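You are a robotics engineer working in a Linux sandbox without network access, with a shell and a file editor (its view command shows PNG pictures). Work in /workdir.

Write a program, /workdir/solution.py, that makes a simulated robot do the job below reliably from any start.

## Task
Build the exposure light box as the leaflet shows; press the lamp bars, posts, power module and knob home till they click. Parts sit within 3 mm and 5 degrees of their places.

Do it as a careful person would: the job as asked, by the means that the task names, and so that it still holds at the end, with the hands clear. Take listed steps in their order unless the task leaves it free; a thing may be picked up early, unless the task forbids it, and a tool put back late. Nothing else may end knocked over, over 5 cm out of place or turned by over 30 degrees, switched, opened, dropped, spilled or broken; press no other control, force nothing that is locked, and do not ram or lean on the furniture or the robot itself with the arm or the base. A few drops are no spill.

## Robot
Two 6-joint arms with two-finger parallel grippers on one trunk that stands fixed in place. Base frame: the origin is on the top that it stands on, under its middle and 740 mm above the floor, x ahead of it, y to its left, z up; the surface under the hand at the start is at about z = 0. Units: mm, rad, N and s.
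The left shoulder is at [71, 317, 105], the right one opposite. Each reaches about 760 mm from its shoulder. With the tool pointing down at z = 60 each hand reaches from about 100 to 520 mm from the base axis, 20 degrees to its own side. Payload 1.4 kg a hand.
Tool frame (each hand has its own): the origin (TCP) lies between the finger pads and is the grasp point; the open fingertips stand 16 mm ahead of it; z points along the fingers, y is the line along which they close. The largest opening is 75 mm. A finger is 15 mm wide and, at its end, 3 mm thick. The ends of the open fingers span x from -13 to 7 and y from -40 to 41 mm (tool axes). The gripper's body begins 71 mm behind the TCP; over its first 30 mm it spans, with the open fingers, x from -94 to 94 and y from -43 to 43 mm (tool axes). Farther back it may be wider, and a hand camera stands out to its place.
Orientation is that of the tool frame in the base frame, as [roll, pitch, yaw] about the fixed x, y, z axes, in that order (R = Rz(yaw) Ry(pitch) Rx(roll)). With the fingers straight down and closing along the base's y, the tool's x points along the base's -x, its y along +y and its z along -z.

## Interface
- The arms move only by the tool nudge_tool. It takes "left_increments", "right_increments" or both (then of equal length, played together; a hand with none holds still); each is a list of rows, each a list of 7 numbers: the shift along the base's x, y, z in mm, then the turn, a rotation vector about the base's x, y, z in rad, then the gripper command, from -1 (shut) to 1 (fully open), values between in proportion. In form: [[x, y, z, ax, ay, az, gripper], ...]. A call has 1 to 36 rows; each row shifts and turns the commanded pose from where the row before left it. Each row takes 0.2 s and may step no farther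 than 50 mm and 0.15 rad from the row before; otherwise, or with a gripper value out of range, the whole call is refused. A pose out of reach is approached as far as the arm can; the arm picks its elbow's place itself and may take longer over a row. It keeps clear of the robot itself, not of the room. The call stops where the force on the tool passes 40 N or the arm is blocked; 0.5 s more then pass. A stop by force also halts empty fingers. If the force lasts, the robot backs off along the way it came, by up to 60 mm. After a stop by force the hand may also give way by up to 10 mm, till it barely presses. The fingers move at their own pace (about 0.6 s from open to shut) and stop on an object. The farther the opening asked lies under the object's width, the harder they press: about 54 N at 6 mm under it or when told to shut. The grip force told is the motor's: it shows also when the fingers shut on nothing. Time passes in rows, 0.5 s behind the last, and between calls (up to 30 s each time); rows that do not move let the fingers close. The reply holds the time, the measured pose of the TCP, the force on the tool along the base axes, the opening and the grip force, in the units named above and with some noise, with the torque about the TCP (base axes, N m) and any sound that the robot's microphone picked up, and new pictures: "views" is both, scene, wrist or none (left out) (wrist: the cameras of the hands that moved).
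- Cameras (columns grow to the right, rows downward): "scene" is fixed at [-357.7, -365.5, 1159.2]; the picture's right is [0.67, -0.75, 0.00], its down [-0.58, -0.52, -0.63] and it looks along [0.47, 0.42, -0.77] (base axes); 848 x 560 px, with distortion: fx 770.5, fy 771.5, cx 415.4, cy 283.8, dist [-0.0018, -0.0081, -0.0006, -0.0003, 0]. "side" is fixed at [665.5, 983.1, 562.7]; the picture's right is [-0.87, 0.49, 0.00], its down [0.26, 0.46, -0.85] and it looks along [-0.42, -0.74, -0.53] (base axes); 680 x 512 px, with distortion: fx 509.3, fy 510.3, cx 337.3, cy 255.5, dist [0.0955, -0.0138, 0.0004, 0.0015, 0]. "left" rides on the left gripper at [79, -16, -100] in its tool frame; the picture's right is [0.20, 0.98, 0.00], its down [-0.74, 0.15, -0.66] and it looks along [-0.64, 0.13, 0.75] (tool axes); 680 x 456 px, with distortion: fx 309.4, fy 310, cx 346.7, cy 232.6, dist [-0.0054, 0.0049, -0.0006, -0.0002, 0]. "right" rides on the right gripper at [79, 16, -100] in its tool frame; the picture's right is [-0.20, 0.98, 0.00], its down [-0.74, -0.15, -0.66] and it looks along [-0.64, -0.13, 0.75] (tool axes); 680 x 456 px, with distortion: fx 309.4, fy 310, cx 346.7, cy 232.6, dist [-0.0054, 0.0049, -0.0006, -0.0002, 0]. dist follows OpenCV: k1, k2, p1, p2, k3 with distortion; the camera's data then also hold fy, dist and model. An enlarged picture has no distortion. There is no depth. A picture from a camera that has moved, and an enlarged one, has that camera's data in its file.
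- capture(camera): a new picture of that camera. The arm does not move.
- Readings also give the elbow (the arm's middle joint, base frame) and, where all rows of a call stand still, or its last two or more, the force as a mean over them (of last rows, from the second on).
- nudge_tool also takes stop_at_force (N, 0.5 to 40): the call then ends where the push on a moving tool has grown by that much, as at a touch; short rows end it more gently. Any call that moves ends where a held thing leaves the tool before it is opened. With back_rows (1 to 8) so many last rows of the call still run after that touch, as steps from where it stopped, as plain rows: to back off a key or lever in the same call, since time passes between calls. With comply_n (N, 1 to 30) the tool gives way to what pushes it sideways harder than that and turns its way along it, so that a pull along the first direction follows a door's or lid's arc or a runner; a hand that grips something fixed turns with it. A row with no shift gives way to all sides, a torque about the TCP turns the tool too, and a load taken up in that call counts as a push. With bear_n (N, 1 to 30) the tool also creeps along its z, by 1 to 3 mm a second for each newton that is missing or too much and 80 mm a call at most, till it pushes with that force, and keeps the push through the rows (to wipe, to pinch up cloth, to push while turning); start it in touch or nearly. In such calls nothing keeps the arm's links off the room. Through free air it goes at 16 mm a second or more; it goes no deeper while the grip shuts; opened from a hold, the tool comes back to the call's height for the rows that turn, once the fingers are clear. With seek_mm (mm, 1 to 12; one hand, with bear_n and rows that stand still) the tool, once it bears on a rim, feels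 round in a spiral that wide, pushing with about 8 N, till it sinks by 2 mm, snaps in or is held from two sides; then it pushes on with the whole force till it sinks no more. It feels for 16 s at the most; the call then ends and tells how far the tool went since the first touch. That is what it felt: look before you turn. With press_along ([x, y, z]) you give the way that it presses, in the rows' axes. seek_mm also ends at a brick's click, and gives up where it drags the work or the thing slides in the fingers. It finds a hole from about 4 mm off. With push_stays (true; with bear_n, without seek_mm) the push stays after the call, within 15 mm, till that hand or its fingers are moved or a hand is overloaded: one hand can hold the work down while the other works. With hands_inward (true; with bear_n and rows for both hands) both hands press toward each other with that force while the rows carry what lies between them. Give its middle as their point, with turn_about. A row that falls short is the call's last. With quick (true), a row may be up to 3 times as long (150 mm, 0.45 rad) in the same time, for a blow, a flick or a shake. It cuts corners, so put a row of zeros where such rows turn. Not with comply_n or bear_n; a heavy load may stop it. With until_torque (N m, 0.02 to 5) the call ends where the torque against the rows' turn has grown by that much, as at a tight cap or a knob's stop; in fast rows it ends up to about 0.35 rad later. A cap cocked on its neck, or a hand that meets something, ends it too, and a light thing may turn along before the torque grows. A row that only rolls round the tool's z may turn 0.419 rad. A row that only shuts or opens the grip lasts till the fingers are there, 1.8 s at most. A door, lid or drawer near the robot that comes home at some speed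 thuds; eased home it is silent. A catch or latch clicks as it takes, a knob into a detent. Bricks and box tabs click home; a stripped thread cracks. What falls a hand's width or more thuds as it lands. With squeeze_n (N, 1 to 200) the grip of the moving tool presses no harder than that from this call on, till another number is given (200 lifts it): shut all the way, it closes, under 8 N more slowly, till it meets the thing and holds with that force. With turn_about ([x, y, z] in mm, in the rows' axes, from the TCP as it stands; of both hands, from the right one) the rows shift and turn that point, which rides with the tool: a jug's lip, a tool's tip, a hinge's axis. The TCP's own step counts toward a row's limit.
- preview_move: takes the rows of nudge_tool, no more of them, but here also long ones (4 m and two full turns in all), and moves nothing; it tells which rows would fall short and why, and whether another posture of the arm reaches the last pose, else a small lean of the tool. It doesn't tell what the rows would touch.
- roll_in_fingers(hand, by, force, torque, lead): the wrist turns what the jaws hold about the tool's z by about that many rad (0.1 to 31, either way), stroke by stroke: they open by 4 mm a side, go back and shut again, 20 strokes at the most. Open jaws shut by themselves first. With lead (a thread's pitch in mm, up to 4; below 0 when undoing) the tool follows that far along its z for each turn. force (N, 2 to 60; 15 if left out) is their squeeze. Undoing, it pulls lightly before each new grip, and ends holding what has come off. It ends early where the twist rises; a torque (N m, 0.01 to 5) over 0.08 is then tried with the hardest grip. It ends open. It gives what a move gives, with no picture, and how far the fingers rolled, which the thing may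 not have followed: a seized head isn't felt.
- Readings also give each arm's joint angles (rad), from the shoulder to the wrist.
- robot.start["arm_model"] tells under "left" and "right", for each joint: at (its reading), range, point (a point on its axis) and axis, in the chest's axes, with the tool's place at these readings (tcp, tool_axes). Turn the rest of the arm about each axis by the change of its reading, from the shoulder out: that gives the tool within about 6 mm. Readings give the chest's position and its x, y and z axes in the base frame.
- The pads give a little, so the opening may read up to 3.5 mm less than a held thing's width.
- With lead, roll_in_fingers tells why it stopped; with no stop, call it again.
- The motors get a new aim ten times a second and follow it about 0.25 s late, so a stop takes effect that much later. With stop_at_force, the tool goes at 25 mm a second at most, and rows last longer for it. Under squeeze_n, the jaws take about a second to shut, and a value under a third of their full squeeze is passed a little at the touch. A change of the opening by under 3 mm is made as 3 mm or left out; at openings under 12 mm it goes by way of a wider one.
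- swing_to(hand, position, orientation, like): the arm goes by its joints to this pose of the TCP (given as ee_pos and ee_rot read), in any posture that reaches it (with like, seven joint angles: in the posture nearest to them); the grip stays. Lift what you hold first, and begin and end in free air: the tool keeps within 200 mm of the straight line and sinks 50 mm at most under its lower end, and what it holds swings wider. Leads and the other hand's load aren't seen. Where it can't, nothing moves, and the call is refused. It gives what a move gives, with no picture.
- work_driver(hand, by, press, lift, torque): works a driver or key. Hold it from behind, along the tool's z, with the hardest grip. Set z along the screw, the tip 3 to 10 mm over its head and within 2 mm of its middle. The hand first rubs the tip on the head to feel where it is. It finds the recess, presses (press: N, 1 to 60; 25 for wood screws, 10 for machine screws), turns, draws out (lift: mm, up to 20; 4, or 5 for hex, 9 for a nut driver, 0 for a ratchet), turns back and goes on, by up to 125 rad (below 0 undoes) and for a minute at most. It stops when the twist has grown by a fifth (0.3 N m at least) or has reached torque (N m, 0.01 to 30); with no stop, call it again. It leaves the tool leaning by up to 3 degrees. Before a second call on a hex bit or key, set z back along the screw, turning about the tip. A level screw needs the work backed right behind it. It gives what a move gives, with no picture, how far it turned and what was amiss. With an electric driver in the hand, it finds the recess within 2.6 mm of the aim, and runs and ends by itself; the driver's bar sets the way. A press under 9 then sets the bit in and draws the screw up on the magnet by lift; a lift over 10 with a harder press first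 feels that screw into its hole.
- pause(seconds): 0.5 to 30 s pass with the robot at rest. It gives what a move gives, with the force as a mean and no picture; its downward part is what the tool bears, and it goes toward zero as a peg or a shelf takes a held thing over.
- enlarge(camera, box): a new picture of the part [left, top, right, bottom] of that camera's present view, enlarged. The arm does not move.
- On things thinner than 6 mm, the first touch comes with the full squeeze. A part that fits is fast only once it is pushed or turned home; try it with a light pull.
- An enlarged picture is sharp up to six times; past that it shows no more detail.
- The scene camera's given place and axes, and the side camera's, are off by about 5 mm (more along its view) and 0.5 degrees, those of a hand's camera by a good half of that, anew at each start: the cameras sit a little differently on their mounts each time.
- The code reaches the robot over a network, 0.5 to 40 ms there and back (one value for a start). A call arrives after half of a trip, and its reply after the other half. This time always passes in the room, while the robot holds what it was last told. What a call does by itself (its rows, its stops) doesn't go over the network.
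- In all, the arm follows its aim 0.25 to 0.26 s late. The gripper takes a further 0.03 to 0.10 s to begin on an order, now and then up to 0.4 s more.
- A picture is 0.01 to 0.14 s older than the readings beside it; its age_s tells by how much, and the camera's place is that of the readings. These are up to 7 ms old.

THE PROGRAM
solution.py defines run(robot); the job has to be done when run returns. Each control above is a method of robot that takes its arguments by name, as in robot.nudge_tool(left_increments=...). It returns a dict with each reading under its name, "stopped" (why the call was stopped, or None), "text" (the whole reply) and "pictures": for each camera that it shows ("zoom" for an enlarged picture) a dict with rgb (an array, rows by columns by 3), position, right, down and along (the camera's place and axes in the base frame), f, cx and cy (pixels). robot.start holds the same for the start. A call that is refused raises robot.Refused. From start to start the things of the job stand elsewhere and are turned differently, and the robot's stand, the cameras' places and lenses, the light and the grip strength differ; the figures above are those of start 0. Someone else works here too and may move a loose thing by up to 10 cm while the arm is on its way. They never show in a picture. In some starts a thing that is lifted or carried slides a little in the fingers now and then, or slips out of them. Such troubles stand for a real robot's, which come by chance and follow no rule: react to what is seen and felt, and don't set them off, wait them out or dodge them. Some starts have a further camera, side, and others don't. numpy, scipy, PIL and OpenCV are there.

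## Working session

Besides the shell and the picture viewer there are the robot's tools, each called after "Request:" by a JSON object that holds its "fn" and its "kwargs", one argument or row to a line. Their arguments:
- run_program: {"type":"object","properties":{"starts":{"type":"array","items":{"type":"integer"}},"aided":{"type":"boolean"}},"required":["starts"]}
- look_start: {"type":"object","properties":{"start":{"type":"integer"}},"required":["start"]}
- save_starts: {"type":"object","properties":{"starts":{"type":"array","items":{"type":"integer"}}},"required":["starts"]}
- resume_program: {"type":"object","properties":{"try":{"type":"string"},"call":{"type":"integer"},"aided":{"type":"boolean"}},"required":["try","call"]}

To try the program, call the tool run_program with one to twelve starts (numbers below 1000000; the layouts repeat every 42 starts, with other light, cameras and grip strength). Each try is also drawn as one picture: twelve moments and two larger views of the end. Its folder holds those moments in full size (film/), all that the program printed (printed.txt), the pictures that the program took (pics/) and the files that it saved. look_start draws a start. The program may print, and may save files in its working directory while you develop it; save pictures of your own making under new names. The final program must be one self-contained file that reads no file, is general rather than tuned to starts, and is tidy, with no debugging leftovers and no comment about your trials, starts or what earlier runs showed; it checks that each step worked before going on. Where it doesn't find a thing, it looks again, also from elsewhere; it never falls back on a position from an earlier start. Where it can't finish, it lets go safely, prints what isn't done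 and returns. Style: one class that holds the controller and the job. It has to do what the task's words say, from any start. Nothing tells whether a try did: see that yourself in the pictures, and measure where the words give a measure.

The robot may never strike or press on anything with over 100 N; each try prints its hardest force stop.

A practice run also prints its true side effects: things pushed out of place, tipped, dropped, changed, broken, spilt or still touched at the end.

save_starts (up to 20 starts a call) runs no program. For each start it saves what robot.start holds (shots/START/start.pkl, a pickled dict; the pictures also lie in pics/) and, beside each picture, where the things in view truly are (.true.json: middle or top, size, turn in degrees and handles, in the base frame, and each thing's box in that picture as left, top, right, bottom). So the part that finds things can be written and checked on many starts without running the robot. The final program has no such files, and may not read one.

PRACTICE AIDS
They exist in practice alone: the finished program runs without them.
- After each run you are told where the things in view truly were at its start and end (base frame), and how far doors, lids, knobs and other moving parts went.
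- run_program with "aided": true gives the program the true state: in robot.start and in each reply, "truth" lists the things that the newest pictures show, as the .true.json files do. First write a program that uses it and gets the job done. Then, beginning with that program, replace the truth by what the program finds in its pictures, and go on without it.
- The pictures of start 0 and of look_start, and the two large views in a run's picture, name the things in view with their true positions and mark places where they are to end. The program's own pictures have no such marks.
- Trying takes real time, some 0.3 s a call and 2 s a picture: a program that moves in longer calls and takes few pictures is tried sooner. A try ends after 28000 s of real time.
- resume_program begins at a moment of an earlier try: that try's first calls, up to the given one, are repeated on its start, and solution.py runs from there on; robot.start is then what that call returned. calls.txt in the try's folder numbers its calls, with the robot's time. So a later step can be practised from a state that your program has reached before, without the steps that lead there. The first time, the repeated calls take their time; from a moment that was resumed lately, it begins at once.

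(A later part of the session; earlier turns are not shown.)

View /workdir/runs/053_start249/film.png

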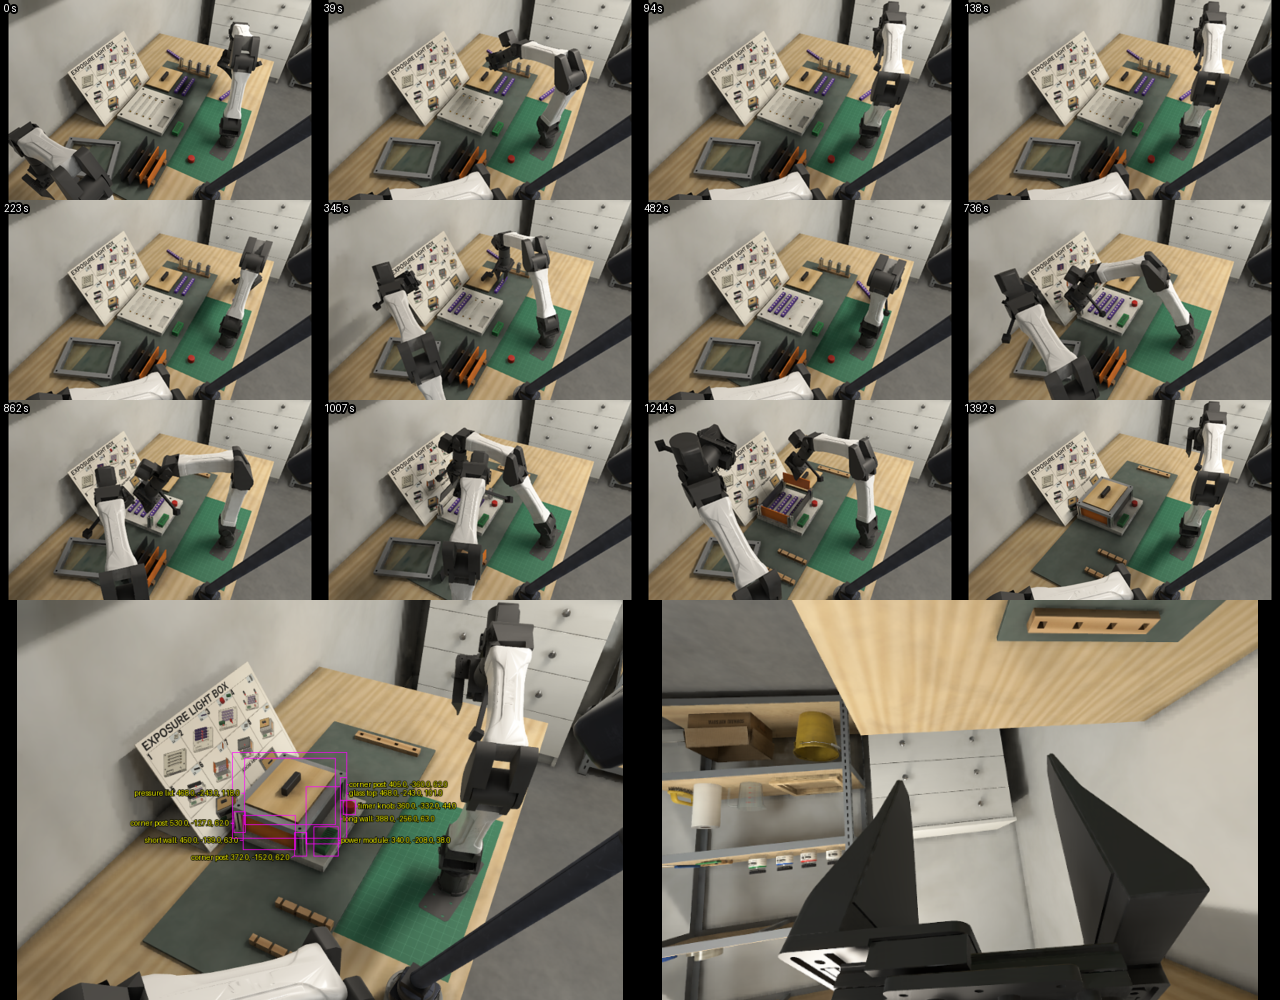

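View /workdir/runs/053_start246/film.png

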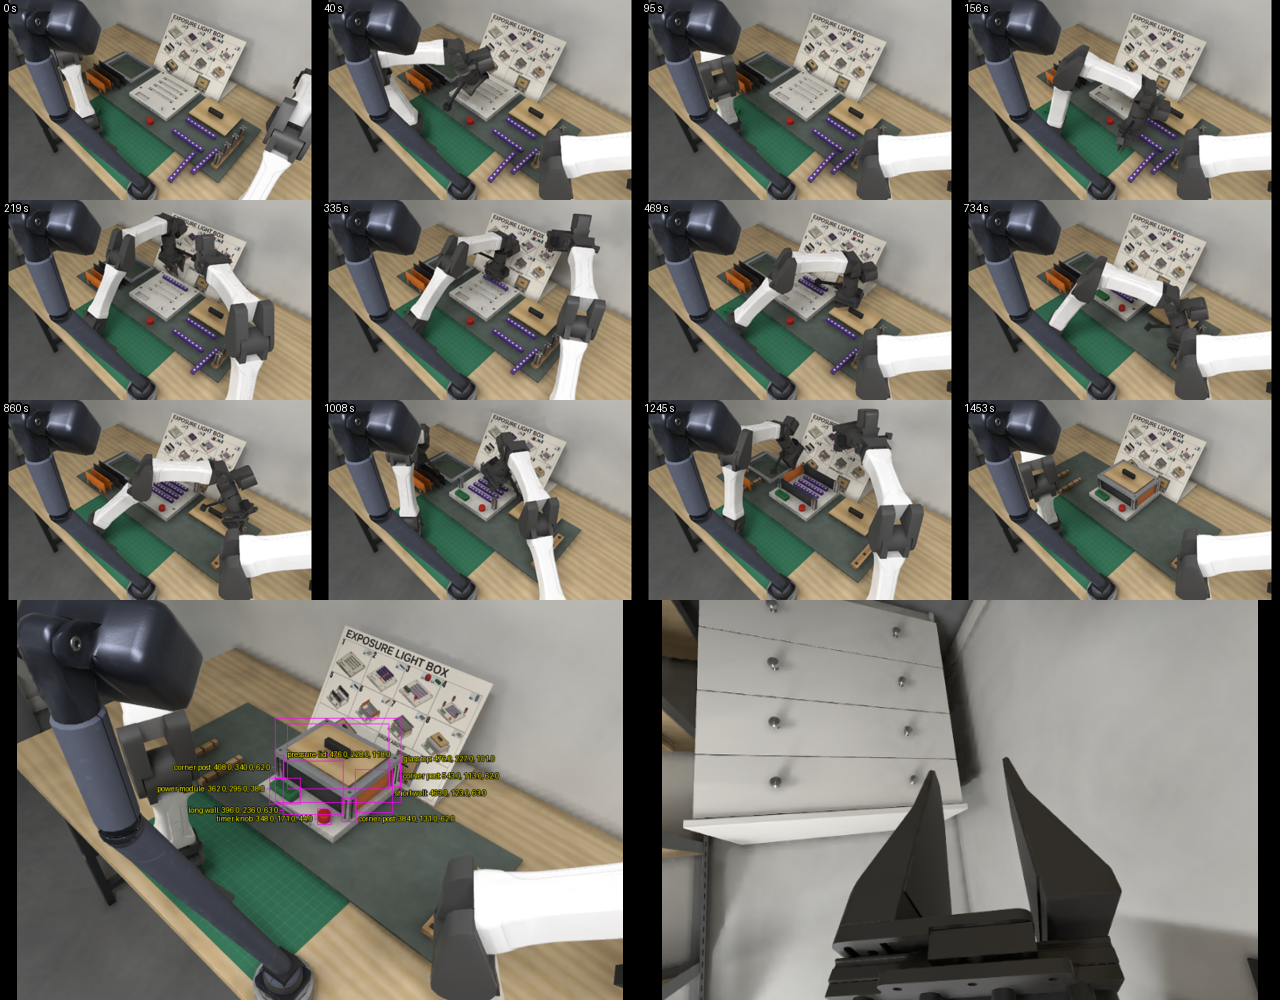

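```bash
cd /workdir; python3 - <<'EOF'
from PIL import Image
fs=['06_509s','07_701s','09_1019s','10_1255s']
W=Image.new('RGB',(1400,1000))
for i,f in enumerate(fs):
    im=Image.open(f'runs/053_start247/film/{f}.png').convert('RGB'); print(im.size)
    w,h=im.size
    W.paste(im.crop((int(.2*w),int(.15*h),int(.85*w),int(.85*h))).resize((700,500),Image.LANCZOS),((i%2)*700,(i//2)*500))
W.save('m1.png')
EOF
awk '$2>660 && $2<720' runs/053_start247/calls.txt | tr '\n' ';'
```

```text
2:Leaflet order: 4 lamp bars; knob+power module; 4 posts; 2 long (black) walls; 2 short (orange) walls; glass top; lid.
(640, 400)
(640, 400)
(640, 400)
(640, 400)
461 661.1 s nudge_tool;462 661.1 s enlarge;463 661.1 s enlarge;464 662.1 s nudge_tool;465 663.2 s nudge_tool;466 664.8 s nudge_tool;467 666.3 s nudge_tool;468 667.0 s nudge_tool;469 667.1 s enlarge;470 667.1 s enlarge;471 668.8 s nudge_tool;472 671.7 s nudge_tool;473 673.6 s nudge_tool;474 675.4 s nudge_tool;475 676.9 s nudge_tool;476 677.6 s nudge_tool;477 677.7 s enlarge;478 677.7 s enlarge;479 680.4 s nudge_tool;480 681.5 s nudge_tool;481 682.7 s nudge_tool;482 682.7 s enlarge;483 682.7 s enlarge;484 685.2 s nudge_tool;485 690.0 s nudge_tool;486 690.0 s enlarge;487 690.1 s enlarge;488 695.8 s nudge_tool;489 695.8 s enlarge;490 701.2 s nudge_tool;491 707.2 s nudge_tool;492 707.2 s enlarge;493 711.7 s nudge_tool;494 711.7 s enlarge;495 717.1 s nudge_tool;
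```

View /workdir/m1.png

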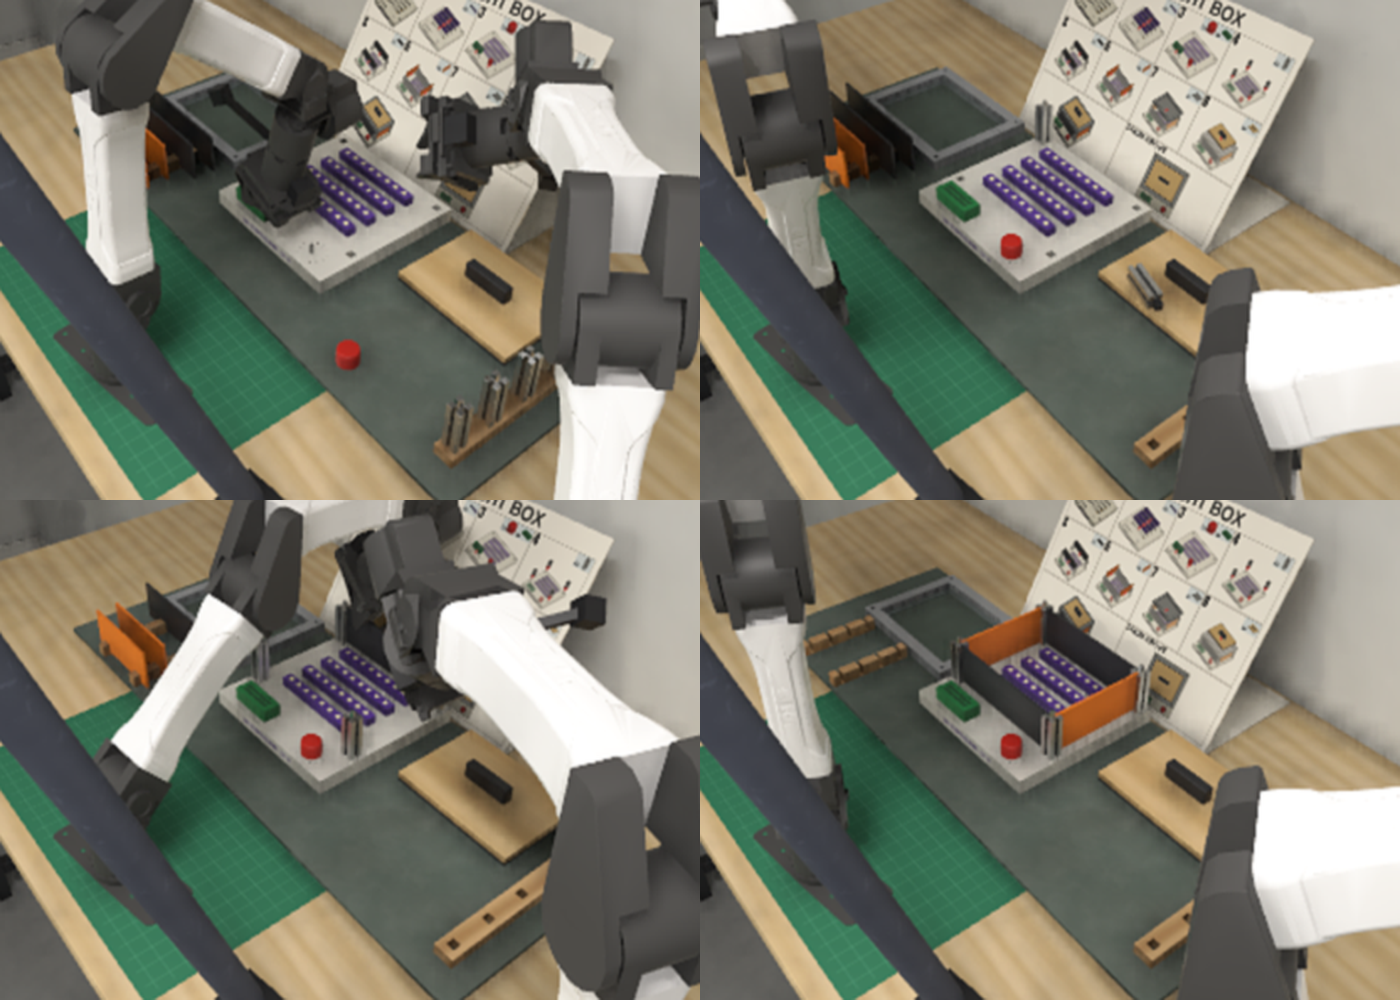

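```bash
cd /workdir && python3 - <<'EOF'
from PIL import Image, ImageDraw
import glob,os,re
calls={int(l.split()[0]):float(l.split()[1]) for l in open('runs/053_start247/calls.txt')}
fs=sorted(glob.glob('runs/053_start247/pics/*.png'),key=lambda f:int(os.path.basename(f).split('_')[0]))
fs=[f for f in fs if 520<calls.get(int(os.path.basename(f).split('_')[0]),0)<600]
print(len(fs))
fs=fs[::max(1,len(fs)//12)][:12]
W=Image.new('RGB',(1400,900))
for i,f in enumerate(fs):
    im=Image.open(f).convert('RGB'); im.thumbnail((350,300)); ImageDraw.Draw(im).text((3,3),os.path.basename(f),fill='yellow')
    W.paste(im,((i%4)*350,(i//4)*300))
W.save('m2.png')
EOF
```

```text
24
```

View /workdir/m2.png

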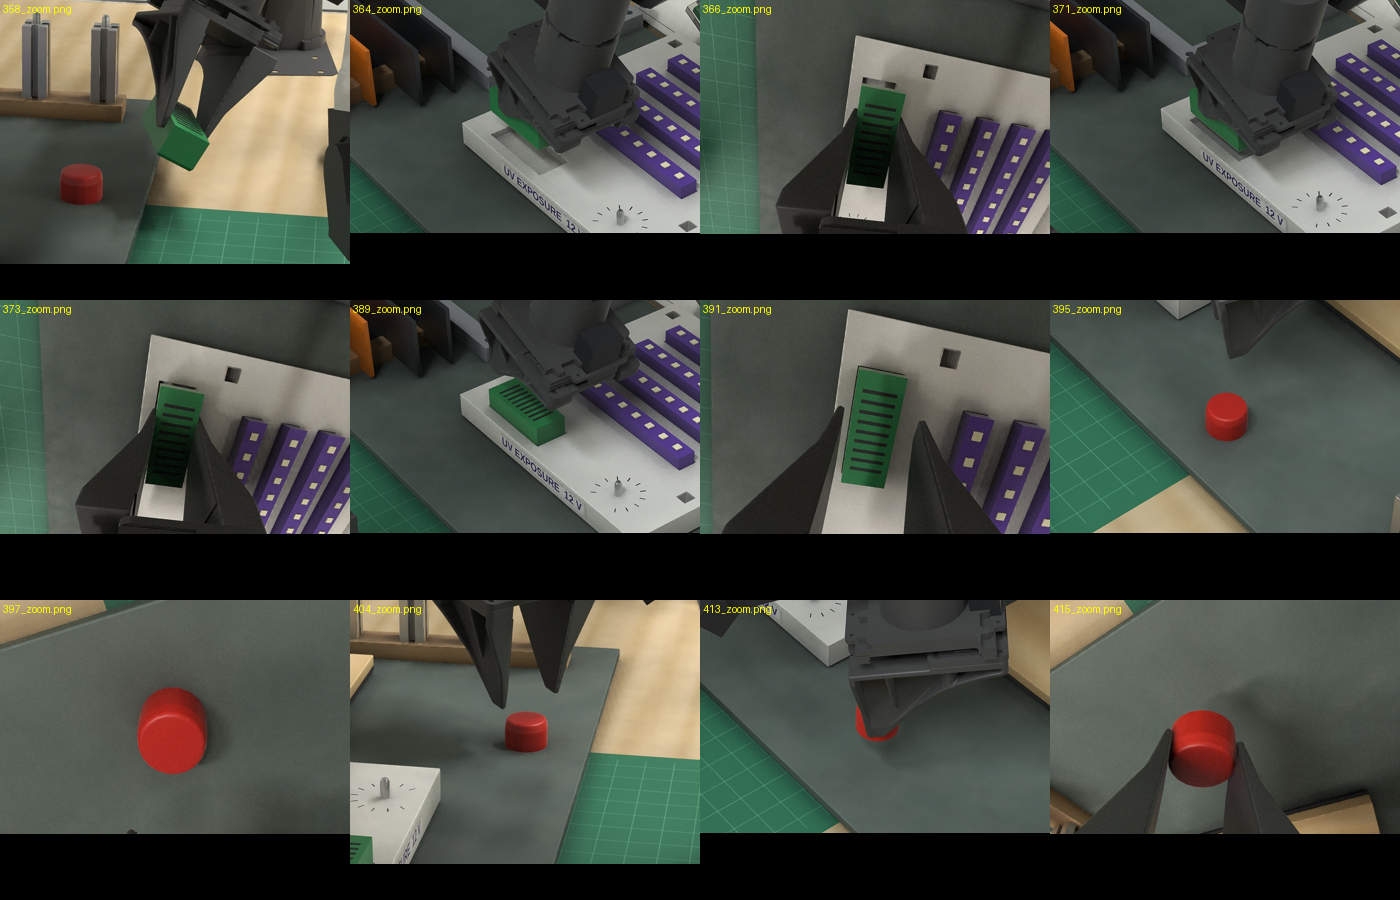

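Request:
{"fn": "run_program", "kwargs": {
  "starts": [270,271,272,273,274,275]
}}

```text
start 270: the program ran to its end; ended at 1298 s after 1051 calls; force stops 0; side effects: none; picture: runs/054_start270/film.png
truly, at the start (base frame, mm): short wall middle [306.0, 618.0, 41.0], turned -98.0 degrees; short wall middle [339.0, 614.0, 41.0], turned -98.0 degrees; long wall middle [373.0, 609.0, 41.0], turned -98.0 degrees; long wall middle [407.0, 604.0, 41.0], turned -98.0 degrees; glass top middle [574.0, 646.0, 17.0], turned -7.0 degrees; pressure lid middle [463.0, 45.0, 28.0], turned -98.0 degrees; lamp bar middle [231.0, 84.0, 17.0], turned -98.0 degrees; lamp bar middle [274.0, 77.0, 17.0], turned -98.0 degrees; lamp bar middle [318.0, 71.0, 17.0], turned -98.0 degrees; lamp bar middle [172.0, 29.0, 8.0], turned 73.0 degrees; corner post middle [242.0, -65.0, 52.0], turned -98.0 degrees; corner post middle [297.0, -72.0, 52.0], turned -98.0 degrees; corner post middle [351.0, -80.0, 52.0], turned -98.0 degrees; corner post middle [406.0, -88.0, 52.0], turned -98.0 degrees; power module middle [289.0, 383.0, 21.0], turned -98.0 degrees; timer knob middle [240.0, 565.0, 10.0], turned -98.0 degrees
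truly, at the end (base frame, mm): short wall middle [489.0, 406.0, 63.0], turned 172.0 degrees; short wall middle [460.0, 198.0, 63.0], turned 172.0 degrees; long wall middle [554.0, 290.0, 63.0], turned -98.0 degrees; long wall middle [395.0, 313.0, 63.0], turned -98.0 degrees; glass top middle [474.0, 302.0, 101.0], turned -98.0 degrees; pressure lid middle [473.0, 302.0, 118.0], turned -98.0 degrees; lamp bar middle [492.0, 299.0, 36.0], turned -98.0 degrees; lamp bar middle [456.0, 304.0, 36.0], turned -99.0 degrees; lamp bar middle [421.0, 309.0, 36.0], turned -98.0 degrees; lamp bar middle [528.0, 294.0, 36.0], turned 82.0 degrees; corner post middle [568.0, 394.0, 62.0], turned -9.0 degrees; corner post middle [538.0, 186.0, 62.0], turned -9.0 degrees; corner post middle [410.0, 417.0, 62.0], turned -98.0 degrees; corner post middle [380.0, 209.0, 62.0], turned -99.0 degrees; power module middle [363.0, 373.0, 38.0], turned -98.0 degrees; timer knob middle [345.0, 249.0, 44.0], turned -155.0 degrees
Mishap: the left arm was stopped: stopped in row 6 (left hand): the held thing left the tool; the commanded pose is now the measured one
The light box is built.

start 271: the program ran to its end; ended at 1267 s after 1007 calls; force stops 0; side effects: none; picture: runs/054_start271/film.png
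truly, at the start (base frame, mm): short wall middle [274.0, 431.0, 41.0], turned -98.0 degrees; short wall middle [308.0, 426.0, 41.0], turned -98.0 degrees; long wall middle [341.0, 422.0, 41.0], turned -98.0 degrees; long wall middle [375.0, 417.0, 41.0], turned -98.0 degrees; glass top middle [492.0, 401.0, 17.0], turned -98.0 degrees; pressure lid middle [435.0, -141.0, 28.0], turned -98.0 degrees; lamp bar middle [159.0, -114.0, 14.0], turned 57.0 degrees; lamp bar middle [239.0, -152.0, 17.0], turned 73.0 degrees; lamp bar middle [291.0, -358.0, 13.0], turned -64.0 degrees; lamp bar middle [334.0, -122.0, 17.0], turned -98.0 degrees; corner post middle [216.0, -253.0, 52.0], turned -98.0 degrees; corner post middle [270.0, -260.0, 52.0], turned -98.0 degrees; corner post middle [325.0, -267.0, 52.0], turned -98.0 degrees; corner post middle [379.0, -275.0, 52.0], turned -98.0 degrees; power module middle [273.0, 150.0, 21.0], turned -99.0 degrees; timer knob middle [289.0, 307.0, 19.0], turned -50.0 degrees
truly, at the end (base frame, mm): short wall middle [460.0, 220.0, 63.0], turned 172.0 degrees; short wall middle [431.0, 11.0, 63.0], turned 172.0 degrees; long wall middle [525.0, 104.0, 63.0], turned 82.0 degrees; long wall middle [366.0, 125.0, 63.0], turned 82.0 degrees; glass top middle [446.0, 115.0, 101.0], turned -98.0 degrees; pressure lid middle [444.0, 115.0, 118.0], turned -98.0 degrees; lamp bar middle [427.0, 118.0, 36.0], turned 83.0 degrees; lamp bar middle [499.0, 108.0, 36.0], turned 83.0 degrees; lamp bar middle [392.0, 122.0, 36.0], turned 82.0 degrees; lamp bar middle [463.0, 113.0, 36.0], turned -98.0 degrees; corner post middle [538.0, 208.0, 62.0], turned -9.0 degrees; corner post middle [380.0, 230.0, 62.0], turned -8.0 degrees; corner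 post middle [352.0, 22.0, 62.0], turned -8.0 degrees; corner post middle [510.0, 0.0, 62.0], turned -98.0 degrees; power module middle [334.0, 186.0, 38.0], turned -97.0 degrees; timer knob middle [317.0, 62.0, 44.0], turned -106.0 degrees
The light box is built.

start 272: the program ran to its end; ended at 1254 s after 988 calls; force stops 0; side effects: none; picture: runs/054_start272/film.png
truly, at the start (base frame, mm): short wall middle [232.0, 472.0, 41.0], turned -93.0 degrees; short wall middle [266.0, 470.0, 41.0], turned -93.0 degrees; long wall middle [300.0, 468.0, 41.0], turned -93.0 degrees; long wall middle [334.0, 467.0, 41.0], turned -93.0 degrees; glass top middle [452.0, 460.0, 17.0], turned -93.0 degrees; pressure lid middle [439.0, -85.0, 28.0], turned -93.0 degrees; lamp bar middle [339.0, -336.0, 8.0], turned -36.0 degrees; lamp bar middle [132.0, -157.0, 13.0], turned 134.0 degrees; lamp bar middle [300.0, -109.0, 17.0], turned 90.0 degrees; lamp bar middle [336.0, -74.0, 17.0], turned -93.0 degrees; corner post middle [229.0, -214.0, 52.0], turned -93.0 degrees; corner post middle [284.0, -217.0, 52.0], turned -93.0 degrees; corner post middle [339.0, -220.0, 52.0], turned -93.0 degrees; corner post middle [394.0, -223.0, 52.0], turned -93.0 degrees; power module middle [135.0, -16.0, 12.0], turned 82.0 degrees; timer knob middle [224.0, 356.0, 19.0], turned 117.0 degrees
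truly, at the end (base frame, mm): short wall middle [433.0, 277.0, 63.0], turned 177.0 degrees; short wall middle [422.0, 67.0, 63.0], turned 177.0 degrees; long wall middle [508.0, 167.0, 63.0], turned 87.0 degrees; long wall middle [348.0, 176.0, 63.0], turned 87.0 degrees; glass top middle [429.0, 172.0, 101.0], turned -93.0 degrees; pressure lid middle [427.0, 171.0, 118.0], turned -93.0 degrees; lamp bar middle [374.0, 174.0, 36.0], turned 87.0 degrees; lamp bar middle [410.0, 172.0, 36.0], turned 86.0 degrees; lamp bar middle [482.0, 168.0, 36.0], turned -93.0 degrees; lamp bar middle [446.0, 170.0, 36.0], turned -93.0 degrees; corner post middle [514.0, 272.0, 62.0], turned -3.0 degrees; corner post middle [502.0, 62.0, 62.0], turned -4.0 degrees; corner post middle [354.0, 280.0, 62.0], turned -3.0 degrees; corner post middle [342.0, 71.0, 62.0], turned -3.0 degrees; power module middle [311.0, 233.0, 38.0], turned 87.0 degrees; timer knob middle [304.0, 108.0, 44.0], turned 9.0 degrees
The light box is built.

start 273: the program ran to its end; ended at 1194 s after 927 calls; force stops 0; side effects: none; picture: runs/054_start273/film.png
truly, at the start (base frame, mm): short wall middle [271.0, 391.0, 41.0], turned -100.0 degrees; short wall middle [305.0, 385.0, 41.0], turned -100.0 degrees; long wall middle [338.0, 379.0, 41.0], turned -100.0 degrees; long wall middle [371.0, 373.0, 41.0], turned -100.0 degrees; glass top middle [487.0, 352.0, 17.0], turned -100.0 degrees; pressure lid middle [406.0, -187.0, 28.0], turned -100.0 degrees; lamp bar middle [135.0, -147.0, 15.0], turned -44.0 degrees; lamp bar middle [450.0, -454.0, 8.0], turned -59.0 degrees; lamp bar middle [263.0, -156.0, 17.0], turned -100.0 degrees; lamp bar middle [306.0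, -164.0, 17.0], turned -100.0 degrees; corner post middle [182.0, -289.0, 52.0], turned -100.0 degrees; corner post middle [236.0, -299.0, 52.0], turned -100.0 degrees; corner post middle [290.0, -309.0, 52.0], turned -100.0 degrees; corner post middle [344.0, -318.0, 52.0], turned -100.0 degrees; power module middle [246.0, 157.0, 21.0], turned -100.0 degrees; timer knob middle [272.0, 275.0, 19.0], turned -39.0 degrees
truly, at the end (base frame, mm): short wall middle [408.0, -35.0, 63.0], turned 170.0 degrees; short wall middle [446.0, 172.0, 63.0], turned 170.0 degrees; long wall middle [506.0, 54.0, 63.0], turned -100.0 degrees; long wall middle [349.0, 83.0, 63.0], turned 80.0 degrees; glass top middle [428.0, 68.0, 101.0], turned -100.0 degrees; pressure lid middle [427.0, 68.0, 118.0], turned -100.0 degrees; lamp bar middle [445.0, 65.0, 36.0], turned -101.0 degrees; lamp bar middle [410.0, 71.0, 36.0], turned 79.0 degrees; lamp bar middle [481.0, 58.0, 36.0], turned -100.0 degrees; lamp bar middle [374.0, 78.0, 36.0], turned -101.0 degrees; corner post middle [525.0, 157.0, 62.0], turned -11.0 degrees; corner post middle [330.0, -21.0, 62.0], turned -100.0 degrees; corner post middle [368.0, 186.0, 62.0], turned -100.0 degrees; corner post middle [487.0, -50.0, 62.0], turned -101.0 degrees; power module middle [319.0, 144.0, 38.0], turned -101.0 degrees; timer knob middle [297.0, 21.0, 44.0], turned -118.0 degrees
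The light box is built.

start 274: the program ran to its end; ended at 1181 s after 954 calls; force stops 0; side effects: none; picture: runs/054_start274/film.png
truly, at the start (base frame, mm): short wall middle [301.0, 607.0, 41.0], turned -99.0 degrees; short wall middle [334.0, 602.0, 41.0], turned -99.0 degrees; long wall middle [368.0, 596.0, 41.0], turned -99.0 degrees; long wall middle [402.0, 591.0, 41.0], turned -99.0 degrees; glass top middle [518.0, 572.0, 17.0], turned -99.0 degrees; pressure lid middle [448.0, 31.0, 28.0], turned -99.0 degrees; lamp bar middle [179.0, -17.0, 16.0], turned -112.0 degrees; lamp bar middle [260.0, 67.0, 17.0], turned -99.0 degrees; lamp bar middle [304.0, 60.0, 17.0], turned -99.0 degrees; lamp bar middle [347.0, 53.0, 17.0], turned -99.0 degrees; corner post middle [226.0, -75.0, 52.0], turned -99.0 degrees; corner post middle [280.0, -83.0, 52.0], turned -99.0 degrees; corner post middle [334.0, -92.0, 52.0], turned -99.0 degrees; corner post middle [389.0, -101.0, 52.0], turned -99.0 degrees; power module middle [107.0, 129.0, 12.0], turned -22.0 degrees; timer knob middle [260.0, 249.0, 19.0], turned -99.0 degrees
truly, at the end (base frame, mm): short wall middle [480.0, 391.0, 63.0], turned 171.0 degrees; short wall middle [447.0, 184.0, 63.0], turned 171.0 degrees; long wall middle [543.0, 275.0, 63.0], turned -99.0 degrees; long wall middle [385.0, 301.0, 63.0], turned -99.0 degrees; glass top middle [465.0, 287.0, 101.0], turned -99.0 degrees; pressure lid middle [464.0, 288.0, 118.0], turned -99.0 degrees; lamp bar middle [411.0, 296.0, 36.0], turned 81.0 degrees; lamp bar middle [517.0, 278.0, 36.0], turned -99.0 degrees; lamp bar middle [482.0, 284.0, 36.0], turned -99.0 degrees; lamp bar middle [446.0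, 290.0, 36.0], turned -99.0 degrees; corner post middle [560.0, 378.0, 62.0], turned -10.0 degrees; corner post middle [526.0, 171.0, 62.0], turned -9.0 degrees; corner post middle [402.0, 403.0, 62.0], turned -10.0 degrees; corner post middle [368.0, 196.0, 62.0], turned -99.0 degrees; power module middle [354.0, 360.0, 38.0], turned 81.0 degrees; timer knob middle [334.0, 237.0, 44.0], turned -57.0 degrees
The light box is built.

start 275: the program ran to its end; ended at 1468 s after 1090 calls; force stops 0; side effects: none; picture: runs/054_start275/film.png
truly, at the start (base frame, mm): short wall middle [249.0, 429.0, 41.0], turned -95.0 degrees; short wall middle [283.0, 426.0, 41.0], turned -95.0 degrees; long wall middle [317.0, 423.0, 41.0], turned -95.0 degrees; long wall middle [351.0, 420.0, 41.0], turned -95.0 degrees; glass top middle [468.0, 409.0, 17.0], turned -95.0 degrees; pressure lid middle [437.0, -135.0, 28.0], turned -95.0 degrees; lamp bar middle [228.0, -350.0, 13.0], turned -145.0 degrees; lamp bar middle [180.0, -162.0, 17.0], turned 3.0 degrees; lamp bar middle [291.0, -117.0, 17.0], turned -95.0 degrees; lamp bar middle [335.0, -121.0, 17.0], turned -95.0 degrees; corner post middle [223.0, -257.0, 52.0], turned -95.0 degrees; corner post middle [278.0, -262.0, 52.0], turned -95.0 degrees; corner post middle [332.0, -266.0, 52.0], turned -95.0 degrees; corner post middle [387.0, -271.0, 52.0], turned -95.0 degrees; power module middle [142.0, -88.0, 12.0], turned 44.0 degrees; timer knob middle [137.0, 2.0, 10.0], turned -136.0 degrees
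truly, at the end (base frame, mm): short wall middle [425.0, 17.0, 63.0], turned 175.0 degrees; short wall middle [444.0, 226.0, 63.0], turned 175.0 degrees; long wall middle [514.0, 114.0, 63.0], turned 85.0 degrees; long wall middle [355.0, 129.0, 63.0], turned 85.0 degrees; glass top middle [435.0, 120.0, 101.0], turned -95.0 degrees; pressure lid middle [434.0, 120.0, 118.0], turned -95.0 degrees; lamp bar middle [381.0, 126.0, 36.0], turned -95.0 degrees; lamp bar middle [417.0, 123.0, 36.0], turned -95.0 degrees; lamp bar middle [488.0, 116.0, 36.0], turned -95.0 degrees; lamp bar middle [453.0, 119.0, 36.0], turned -95.0 degrees; corner post middle [524.0, 218.0, 62.0], turned -6.0 degrees; corner post middle [364.0, 233.0, 62.0], turned -6.0 degrees; corner post middle [346.0, 23.0, 62.0], turned -5.0 degrees; corner post middle [505.0, 9.0, 62.0], turned -95.0 degrees; power module middle [320.0, 186.0, 38.0], turned 85.0 degrees; timer knob middle [309.0, 62.0, 44.0], turned -110.0 degrees
Mishap: the right arm was stopped: stopped in row 5 (right hand): the held thing left the tool; the commanded pose is now the measured one
The light box is built.
```

```bash
cd /workdir && cp ends.txt ends_053.txt && cat > ends.txt <<'EOF'
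270: short wall middle [489.0, 406.0, 63.0], turned 172.0 degrees; short wall middle [460.0, 198.0, 63.0], turned 172.0 degrees; long wall middle [554.0, 290.0, 63.0], turned -98.0 degrees; long wall middle [395.0, 313.0, 63.0], turned -98.0 degrees; glass top middle [474.0, 302.0, 101.0], turned -98.0 degrees; pressure lid middle [473.0, 302.0, 118.0], turned -98.0 degrees; lamp bar middle [492.0, 299.0, 36.0], turned -98.0 degrees; lamp bar middle [456.0, 304.0, 36.0], turned -99.0 degrees; lamp bar middle [421.0, 309.0, 36.0], turned -98.0 degrees; lamp bar middle [528.0, 294.0, 36.0], turned 82.0 degrees; corner post middle [568.0, 394.0, 62.0], turned -9.0 degrees; corner post middle [538.0, 186.0, 62.0], turned -9.0 degrees; corner post middle [410.0, 417.0, 62.0], turned -98.0 degrees; corner post middle [380.0, 209.0, 62.0], turned -99.0 degrees; power module middle [363.0, 373.0, 38.0], turned -98.0 degrees; timer knob middle [345.0, 249.0, 44.0], turned -155.0 degrees
271: short wall middle [460.0, 220.0, 63.0], turned 172.0 degrees; short wall middle [431.0, 11.0, 63.0], turned 172.0 degrees; long wall middle [525.0, 104.0, 63.0], turned 82.0 degrees; long wall middle [366.0, 125.0, 63.0], turned 82.0 degrees; glass top middle [446.0, 115.0, 101.0], turned -98.0 degrees; pressure lid middle [444.0, 115.0, 118.0], turned -98.0 degrees; lamp bar middle [427.0, 118.0, 36.0], turned 83.0 degrees; lamp bar middle [499.0, 108.0, 36.0], turned 83.0 degrees; lamp bar middle [392.0, 122.0, 36.0], turned 82.0 degrees; lamp bar middle [463.0, 113.0, 36.0], turned -98.0 degrees; corner post middle [538.0, 208.0, 62.0], turned -9.0 degrees; corner post middle [380.0, 230.0, 62.0], turned -8.0 degrees; corner post middle [352.0, 22.0, 62.0], turned -8.0 degrees; corner post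 middle [510.0, 0.0, 62.0], turned -98.0 degrees; power module middle [334.0, 186.0, 38.0], turned -97.0 degrees; timer knob middle [317.0, 62.0, 44.0], turned -106.0 degrees
272: short wall middle [433.0, 277.0, 63.0], turned 177.0 degrees; short wall middle [422.0, 67.0, 63.0], turned 177.0 degrees; long wall middle [508.0, 167.0, 63.0], turned 87.0 degrees; long wall middle [348.0, 176.0, 63.0], turned 87.0 degrees; glass top middle [429.0, 172.0, 101.0], turned -93.0 degrees; pressure lid middle [427.0, 171.0, 118.0], turned -93.0 degrees; lamp bar middle [374.0, 174.0, 36.0], turned 87.0 degrees; lamp bar middle [410.0, 172.0, 36.0], turned 86.0 degrees; lamp bar middle [482.0, 168.0, 36.0], turned -93.0 degrees; lamp bar middle [446.0, 170.0, 36.0], turned -93.0 degrees; corner post middle [514.0, 272.0, 62.0], turned -3.0 degrees; corner post middle [502.0, 62.0, 62.0], turned -4.0 degrees; corner post middle [354.0, 280.0, 62.0], turned -3.0 degrees; corner post middle [342.0, 71.0, 62.0], turned -3.0 degrees; power module middle [311.0, 233.0, 38.0], turned 87.0 degrees; timer knob middle [304.0, 108.0, 44.0], turned 9.0 degrees
273: short wall middle [408.0, -35.0, 63.0], turned 170.0 degrees; short wall middle [446.0, 172.0, 63.0], turned 170.0 degrees; long wall middle [506.0, 54.0, 63.0], turned -100.0 degrees; long wall middle [349.0, 83.0, 63.0], turned 80.0 degrees; glass top middle [428.0, 68.0, 101.0], turned -100.0 degrees; pressure lid middle [427.0, 68.0, 118.0], turned -100.0 degrees; lamp bar middle [445.0, 65.0, 36.0], turned -101.0 degrees; lamp bar middle [410.0, 71.0, 36.0], turned 79.0 degrees; lamp bar middle [481.0, 58.0, 36.0], turned -100.0 degrees; lamp bar middle [374.0, 78.0, 36.0], turned -101.0 degrees; corner post middle [525.0, 157.0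, 62.0], turned -11.0 degrees; corner post middle [330.0, -21.0, 62.0], turned -100.0 degrees; corner post middle [368.0, 186.0, 62.0], turned -100.0 degrees; corner post middle [487.0, -50.0, 62.0], turned -101.0 degrees; power module middle [319.0, 144.0, 38.0], turned -101.0 degrees; timer knob middle [297.0, 21.0, 44.0], turned -118.0 degrees
274: short wall middle [480.0, 391.0, 63.0], turned 171.0 degrees; short wall middle [447.0, 184.0, 63.0], turned 171.0 degrees; long wall middle [543.0, 275.0, 63.0], turned -99.0 degrees; long wall middle [385.0, 301.0, 63.0], turned -99.0 degrees; glass top middle [465.0, 287.0, 101.0], turned -99.0 degrees; pressure lid middle [464.0, 288.0, 118.0], turned -99.0 degrees; lamp bar middle [411.0, 296.0, 36.0], turned 81.0 degrees; lamp bar middle [517.0, 278.0, 36.0], turned -99.0 degrees; lamp bar middle [482.0, 284.0, 36.0], turned -99.0 degrees; lamp bar middle [446.0, 290.0, 36.0], turned -99.0 degrees; corner post middle [560.0, 378.0, 62.0], turned -10.0 degrees; corner post middle [526.0, 171.0, 62.0], turned -9.0 degrees; corner post middle [402.0, 403.0, 62.0], turned -10.0 degrees; corner post middle [368.0, 196.0, 62.0], turned -99.0 degrees; power module middle [354.0, 360.0, 38.0], turned 81.0 degrees; timer knob middle [334.0, 237.0, 44.0], turned -57.0 degrees
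275: short wall middle [425.0, 17.0, 63.0], turned 175.0 degrees; short wall middle [444.0, 226.0, 63.0], turned 175.0 degrees; long wall middle [514.0, 114.0, 63.0], turned 85.0 degrees; long wall middle [355.0, 129.0, 63.0], turned 85.0 degrees; glass top middle [435.0, 120.0, 101.0], turned -95.0 degrees; pressure lid middle [434.0, 120.0, 118.0], turned -95.0 degrees; lamp bar middle [381.0, 126.0, 36.0], turned -95.0 degrees; lamp bar middle [417.0, 123.0, 36.0], turned -95.0 degrees; lamp bar middle [488.0, 116.0, 36.0], turned -95.0 degrees; lamp bar middle [453.0, 119.0, 36.0], turned -95.0 degrees; corner post middle [524.0, 218.0, 62.0], turned -6.0 degrees; corner post middle [364.0, 233.0, 62.0], turned -6.0 degrees; corner post middle [346.0, 23.0, 62.0], turned -5.0 degrees; corner post middle [505.0, 9.0, 62.0], turned -95.0 degrees; power module middle [320.0, 186.0, 38.0], turned 85.0 degrees; timer knob middle [309.0, 62.0, 44.0], turned -110.0 degrees
EOF
cp ends.txt ends_054.txt; cat ends_052.txt ends_053.txt ends_054.txt > ends.txt; python3 tends.py
cmp solution.py solution_final_v3.py && cmp solution.py runs/054_start270/solution.py && echo unchanged
grep -n -E "open\(|pickle|truth|DEV|trace\(|imwrite|\.save\(" solution.py | head; grep -n -E "^(import|from|class|def run)" solution.py; grep -n -i -E "#.*(start [0-9]|run 0|trial|layout)" solution.py | head
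python3 - <<'EOF'
from PIL import Image, ImageDraw
W=Image.new('RGB',(1920,1200))
for i,(r,s) in enumerate([('054',s) for s in range(270,276)]+[('053',s) for s in (248,250,251)]):
    im=Image.open(f'runs/{r}_start{s}/film.png').convert('RGB').crop((0,600,640,1000)); ImageDraw.Draw(im).text((25,5),str(s),fill='red')
    W.paste(im,((i%3)*640,(i//3)*400))
W.save('m1.png')
EOF
```

```text
234 16 parts, 16 seats; worst 1.4 mm (long wall), 0.1 deg
235 16 parts, 16 seats; worst 1.7 mm (pressure lid), 3.6 deg
236 16 parts, 16 seats; worst 1.7 mm (long wall), 0.5 deg
237 16 parts, 16 seats; worst 1.2 mm (short wall), 0.4 deg
238 16 parts, 16 seats; worst 1.4 mm (short wall), 0.5 deg
239 15 parts, 15 seats; worst 1.4 mm (long wall), 1.6 deg
246 16 parts, 16 seats; worst 1.6 mm (pressure lid), 1.5 deg
247 16 parts, 16 seats; worst 1.3 mm (long wall), 1.5 deg
248 16 parts, 16 seats; worst 1.3 mm (long wall), 1.1 deg
249 15 parts, 15 seats; worst 1.3 mm (short wall), 1.0 deg
250 16 parts, 16 seats; worst 1.5 mm (pressure lid), 0.7 deg
251 16 parts, 16 seats; worst 1.6 mm (pressure lid), 0.6 deg
270 16 parts, 16 seats; worst 1.2 mm (short wall), 0.8 deg
271 16 parts, 16 seats; worst 1.4 mm (short wall), 1.2 deg
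272 16 parts, 16 seats; worst 1.3 mm (short wall), 0.8 deg
273 16 parts, 16 seats; worst 1.0 mm (short wall), 0.6 deg
274 16 parts, 16 seats; worst 1.3 mm (long wall), 0.8 deg
275 16 parts, 16 seats; worst 1.2 mm (long wall), 0.9 deg
unchanged
1:import functools
2:import itertools
3:from types import SimpleNamespace as Record
5:import cv2
6:import numpy as np
7:from scipy import fft
8:from scipy.optimize import least_squares, linprog
9:from scipy.spatial.transform import Rotation
1147:class LightBoxBuilder:
2522:def run(robot):
```

View /workdir/m1.png

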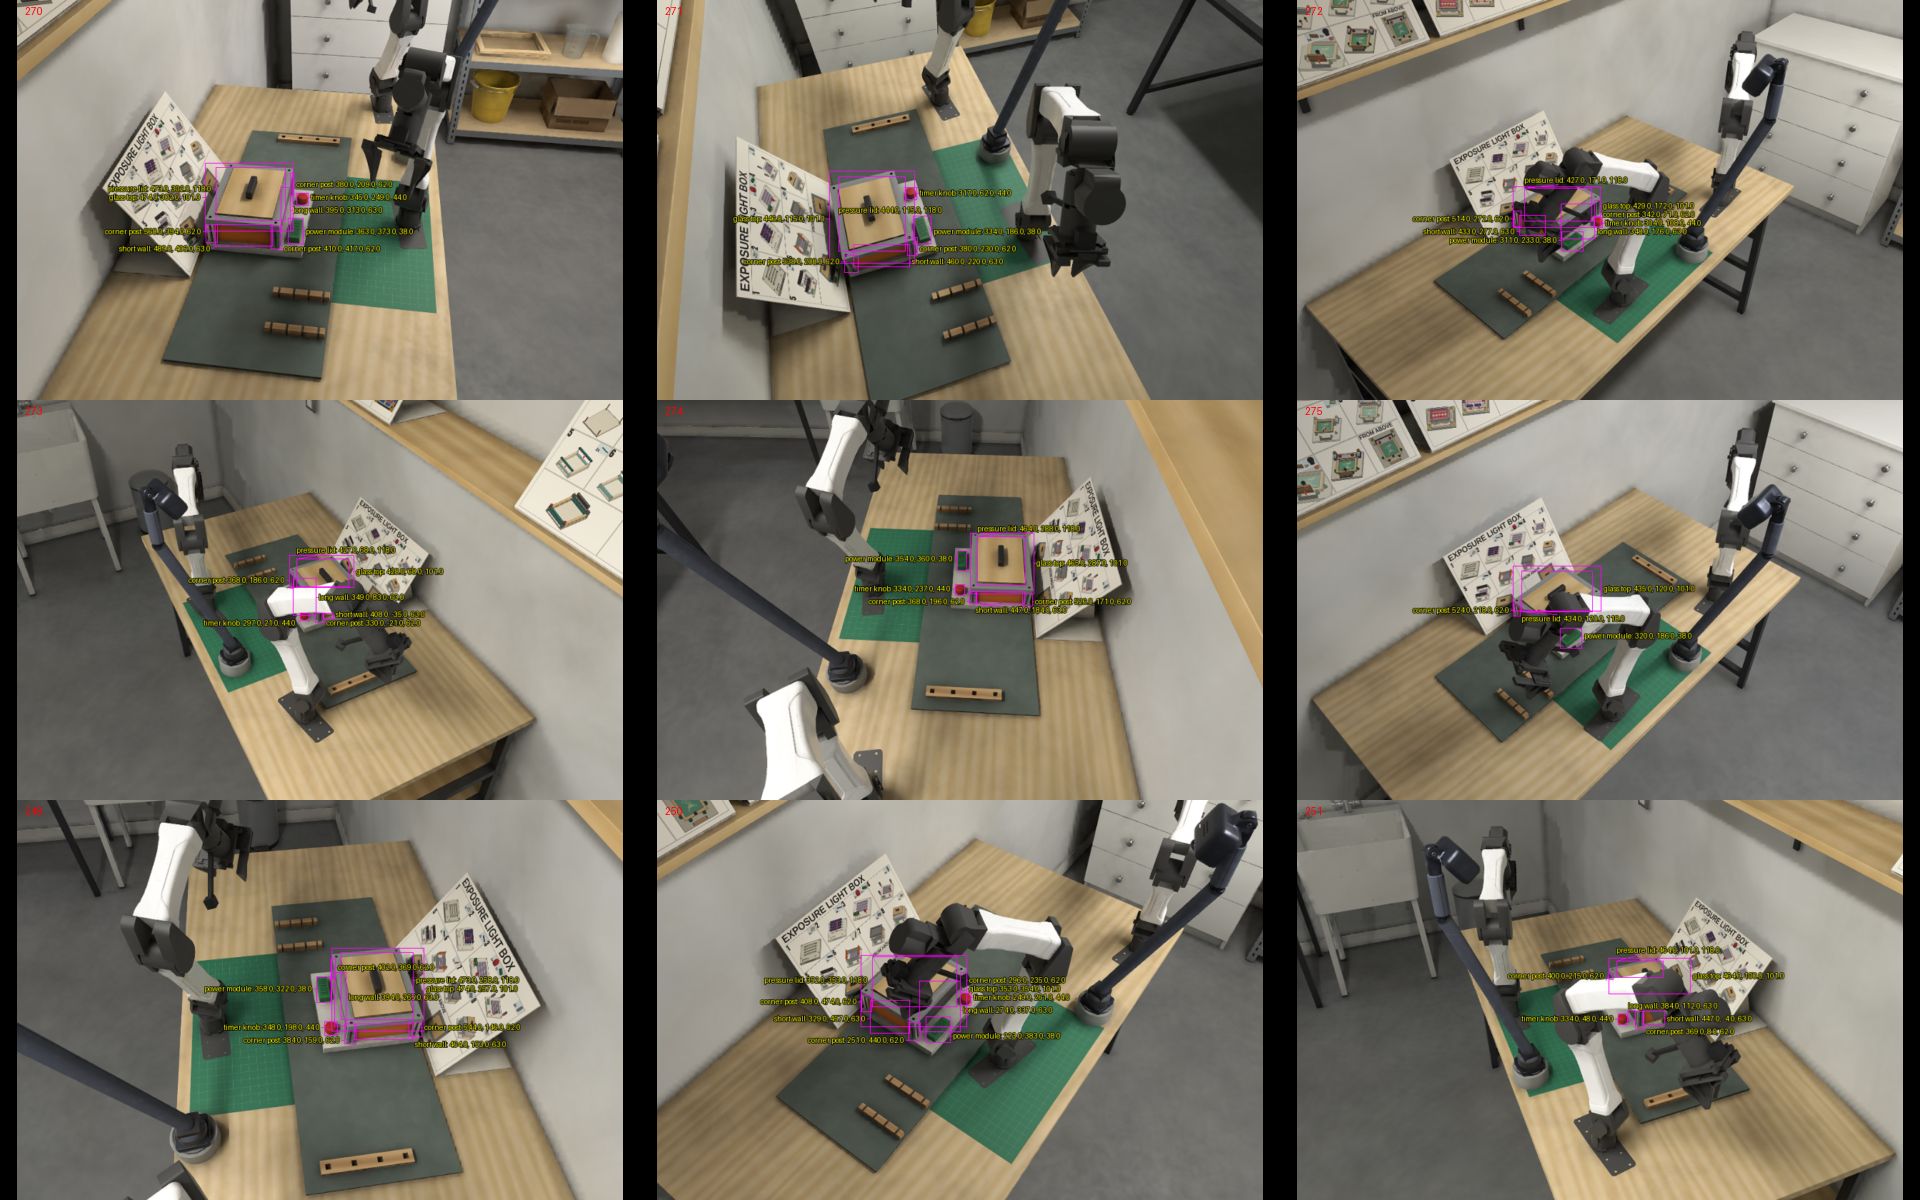

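```bash
cd /workdir && grep -n -i "park" solution.py | head -30; awk '/def park/,/^$/' solution.py; sed -n 2470,2523p solution.py
```

```text
213:def parked(hand):
1304:        Q, s, _ = self.balls(self.other(arm), parked(self.other(arm).name) if alone else None)
1347:                self.park(self.other(arm))
1357:    def park(self, arm):
1358:        goal = parked(arm.name)
1362:    def park_both(self):
1363:        """Parks the empty hands, the higher one first, with the fingers nearly shut so that they hide little."""
1366:            self.post(arm, parked(arm.name))
1519:            q = parked(arm.name) + self.random.uniform((-1.2, -0.3, -0.5, -0.6, 0, 0), (1, 1, 0.5, 0, 0, 0), (400, 6))
1626:        self.park_both()
1633:            self.park(arm)
1676:            self.park(self.other(arm))
1689:        self.park(self.other(arm))
1695:        self.park_both()
2505:            self.travel(arm, parked(arm.name))
def parked(hand):
    """Joints of an arm that is drawn up and back, and swung out to its own side."""
    return np.array([SIDE[hand] * 1.1, -0.35, -0.1, 1.35, 0, 0])

    def park(self, arm):
        goal = parked(arm.name)
        if np.abs(goal - self.joints(arm)).max() > 0.1:
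            self.follow(arm, paced(arm.name, self.route(arm, goal), 44))

    def park_both(self):
        """Parks the empty hands, the higher one first, with the fingers nearly shut so that they hide little."""
        for arm in sorted(self.arms.values(), key=lambda arm: -self.tool(arm)[2, 3]):
            arm.grip = -0.7
            self.post(arm, parked(arm.name))

    def fill(self, sort, seat):
        for _ in range(20):
            if self.filled(sort, seat):
                return
            self.advance(sort, seat)
        raise RuntimeError(f'a {sort.name} gets no nearer to its place')

    def persist(self, tries, step, *details):
        """Does a step, over again after each mishap. Tells whether it got done."""
        for mishaps in range(tries):
            try:
                if mishaps:
                    self.recover()
                step(*details)
                return True
            except Exception as trouble:
                print(f'Mishap: {trouble}')
        return False

    def refasten(self):
        """Presses the fitted parts anew, the nearest to the last one first, while any has popped out of its catch."""
        fitted, last = [p for p in self.parts if p.kind.clicks and p.seat is not None], self.in_work
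        distance = lambda part: body_distance(carry(part.pose, part.kind.skin), 0, [(last.pose, last.kind.hull)], 300.0)
        for part in sorted(fitted, key=distance):
            if self.fast + self.popped < len(fitted):
                self.persist(2, self.tamp, part)
        self.popped = max(len(fitted) - self.fast, 0)

    def withdraw(self):
        """Sets down what the hands still hold, and takes them clear of the work."""
        self.recover()
        for arm in self.arms.values():
            if arm.part:
                self.lay_aside(arm)
        for arm in sorted(self.arms.values(), key=lambda arm: -self.tool(arm)[2, 3]):
            self.travel(arm, parked(arm.name))

    def build(self):
        """Does the whole job in the leaflet's order, and tells what is left undone."""
        steps = [(sort, seat) for sort in self.kinds for seat in sort.seats]
        ready = self.persist(2, self.find_plate) and self.persist(3, self.survey)
        while ready and steps and self.persist(12, self.fill, *steps[0]):
            steps.pop(0)
            self.refasten()
            for arm in self.arms.values():
                arm.setbacks.clear()
        if not self.persist(3, self.withdraw):
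            print('The hands could not be taken clear.')
        undone = [sort.name for sort, _ in steps] + ['a part that popped out of its catch'] * self.popped
        print('Not fitted: ' + ', '.join(undone) if undone else 'The light box is built.')


def run(robot):
    LightBoxBuilder(robot).build()
```

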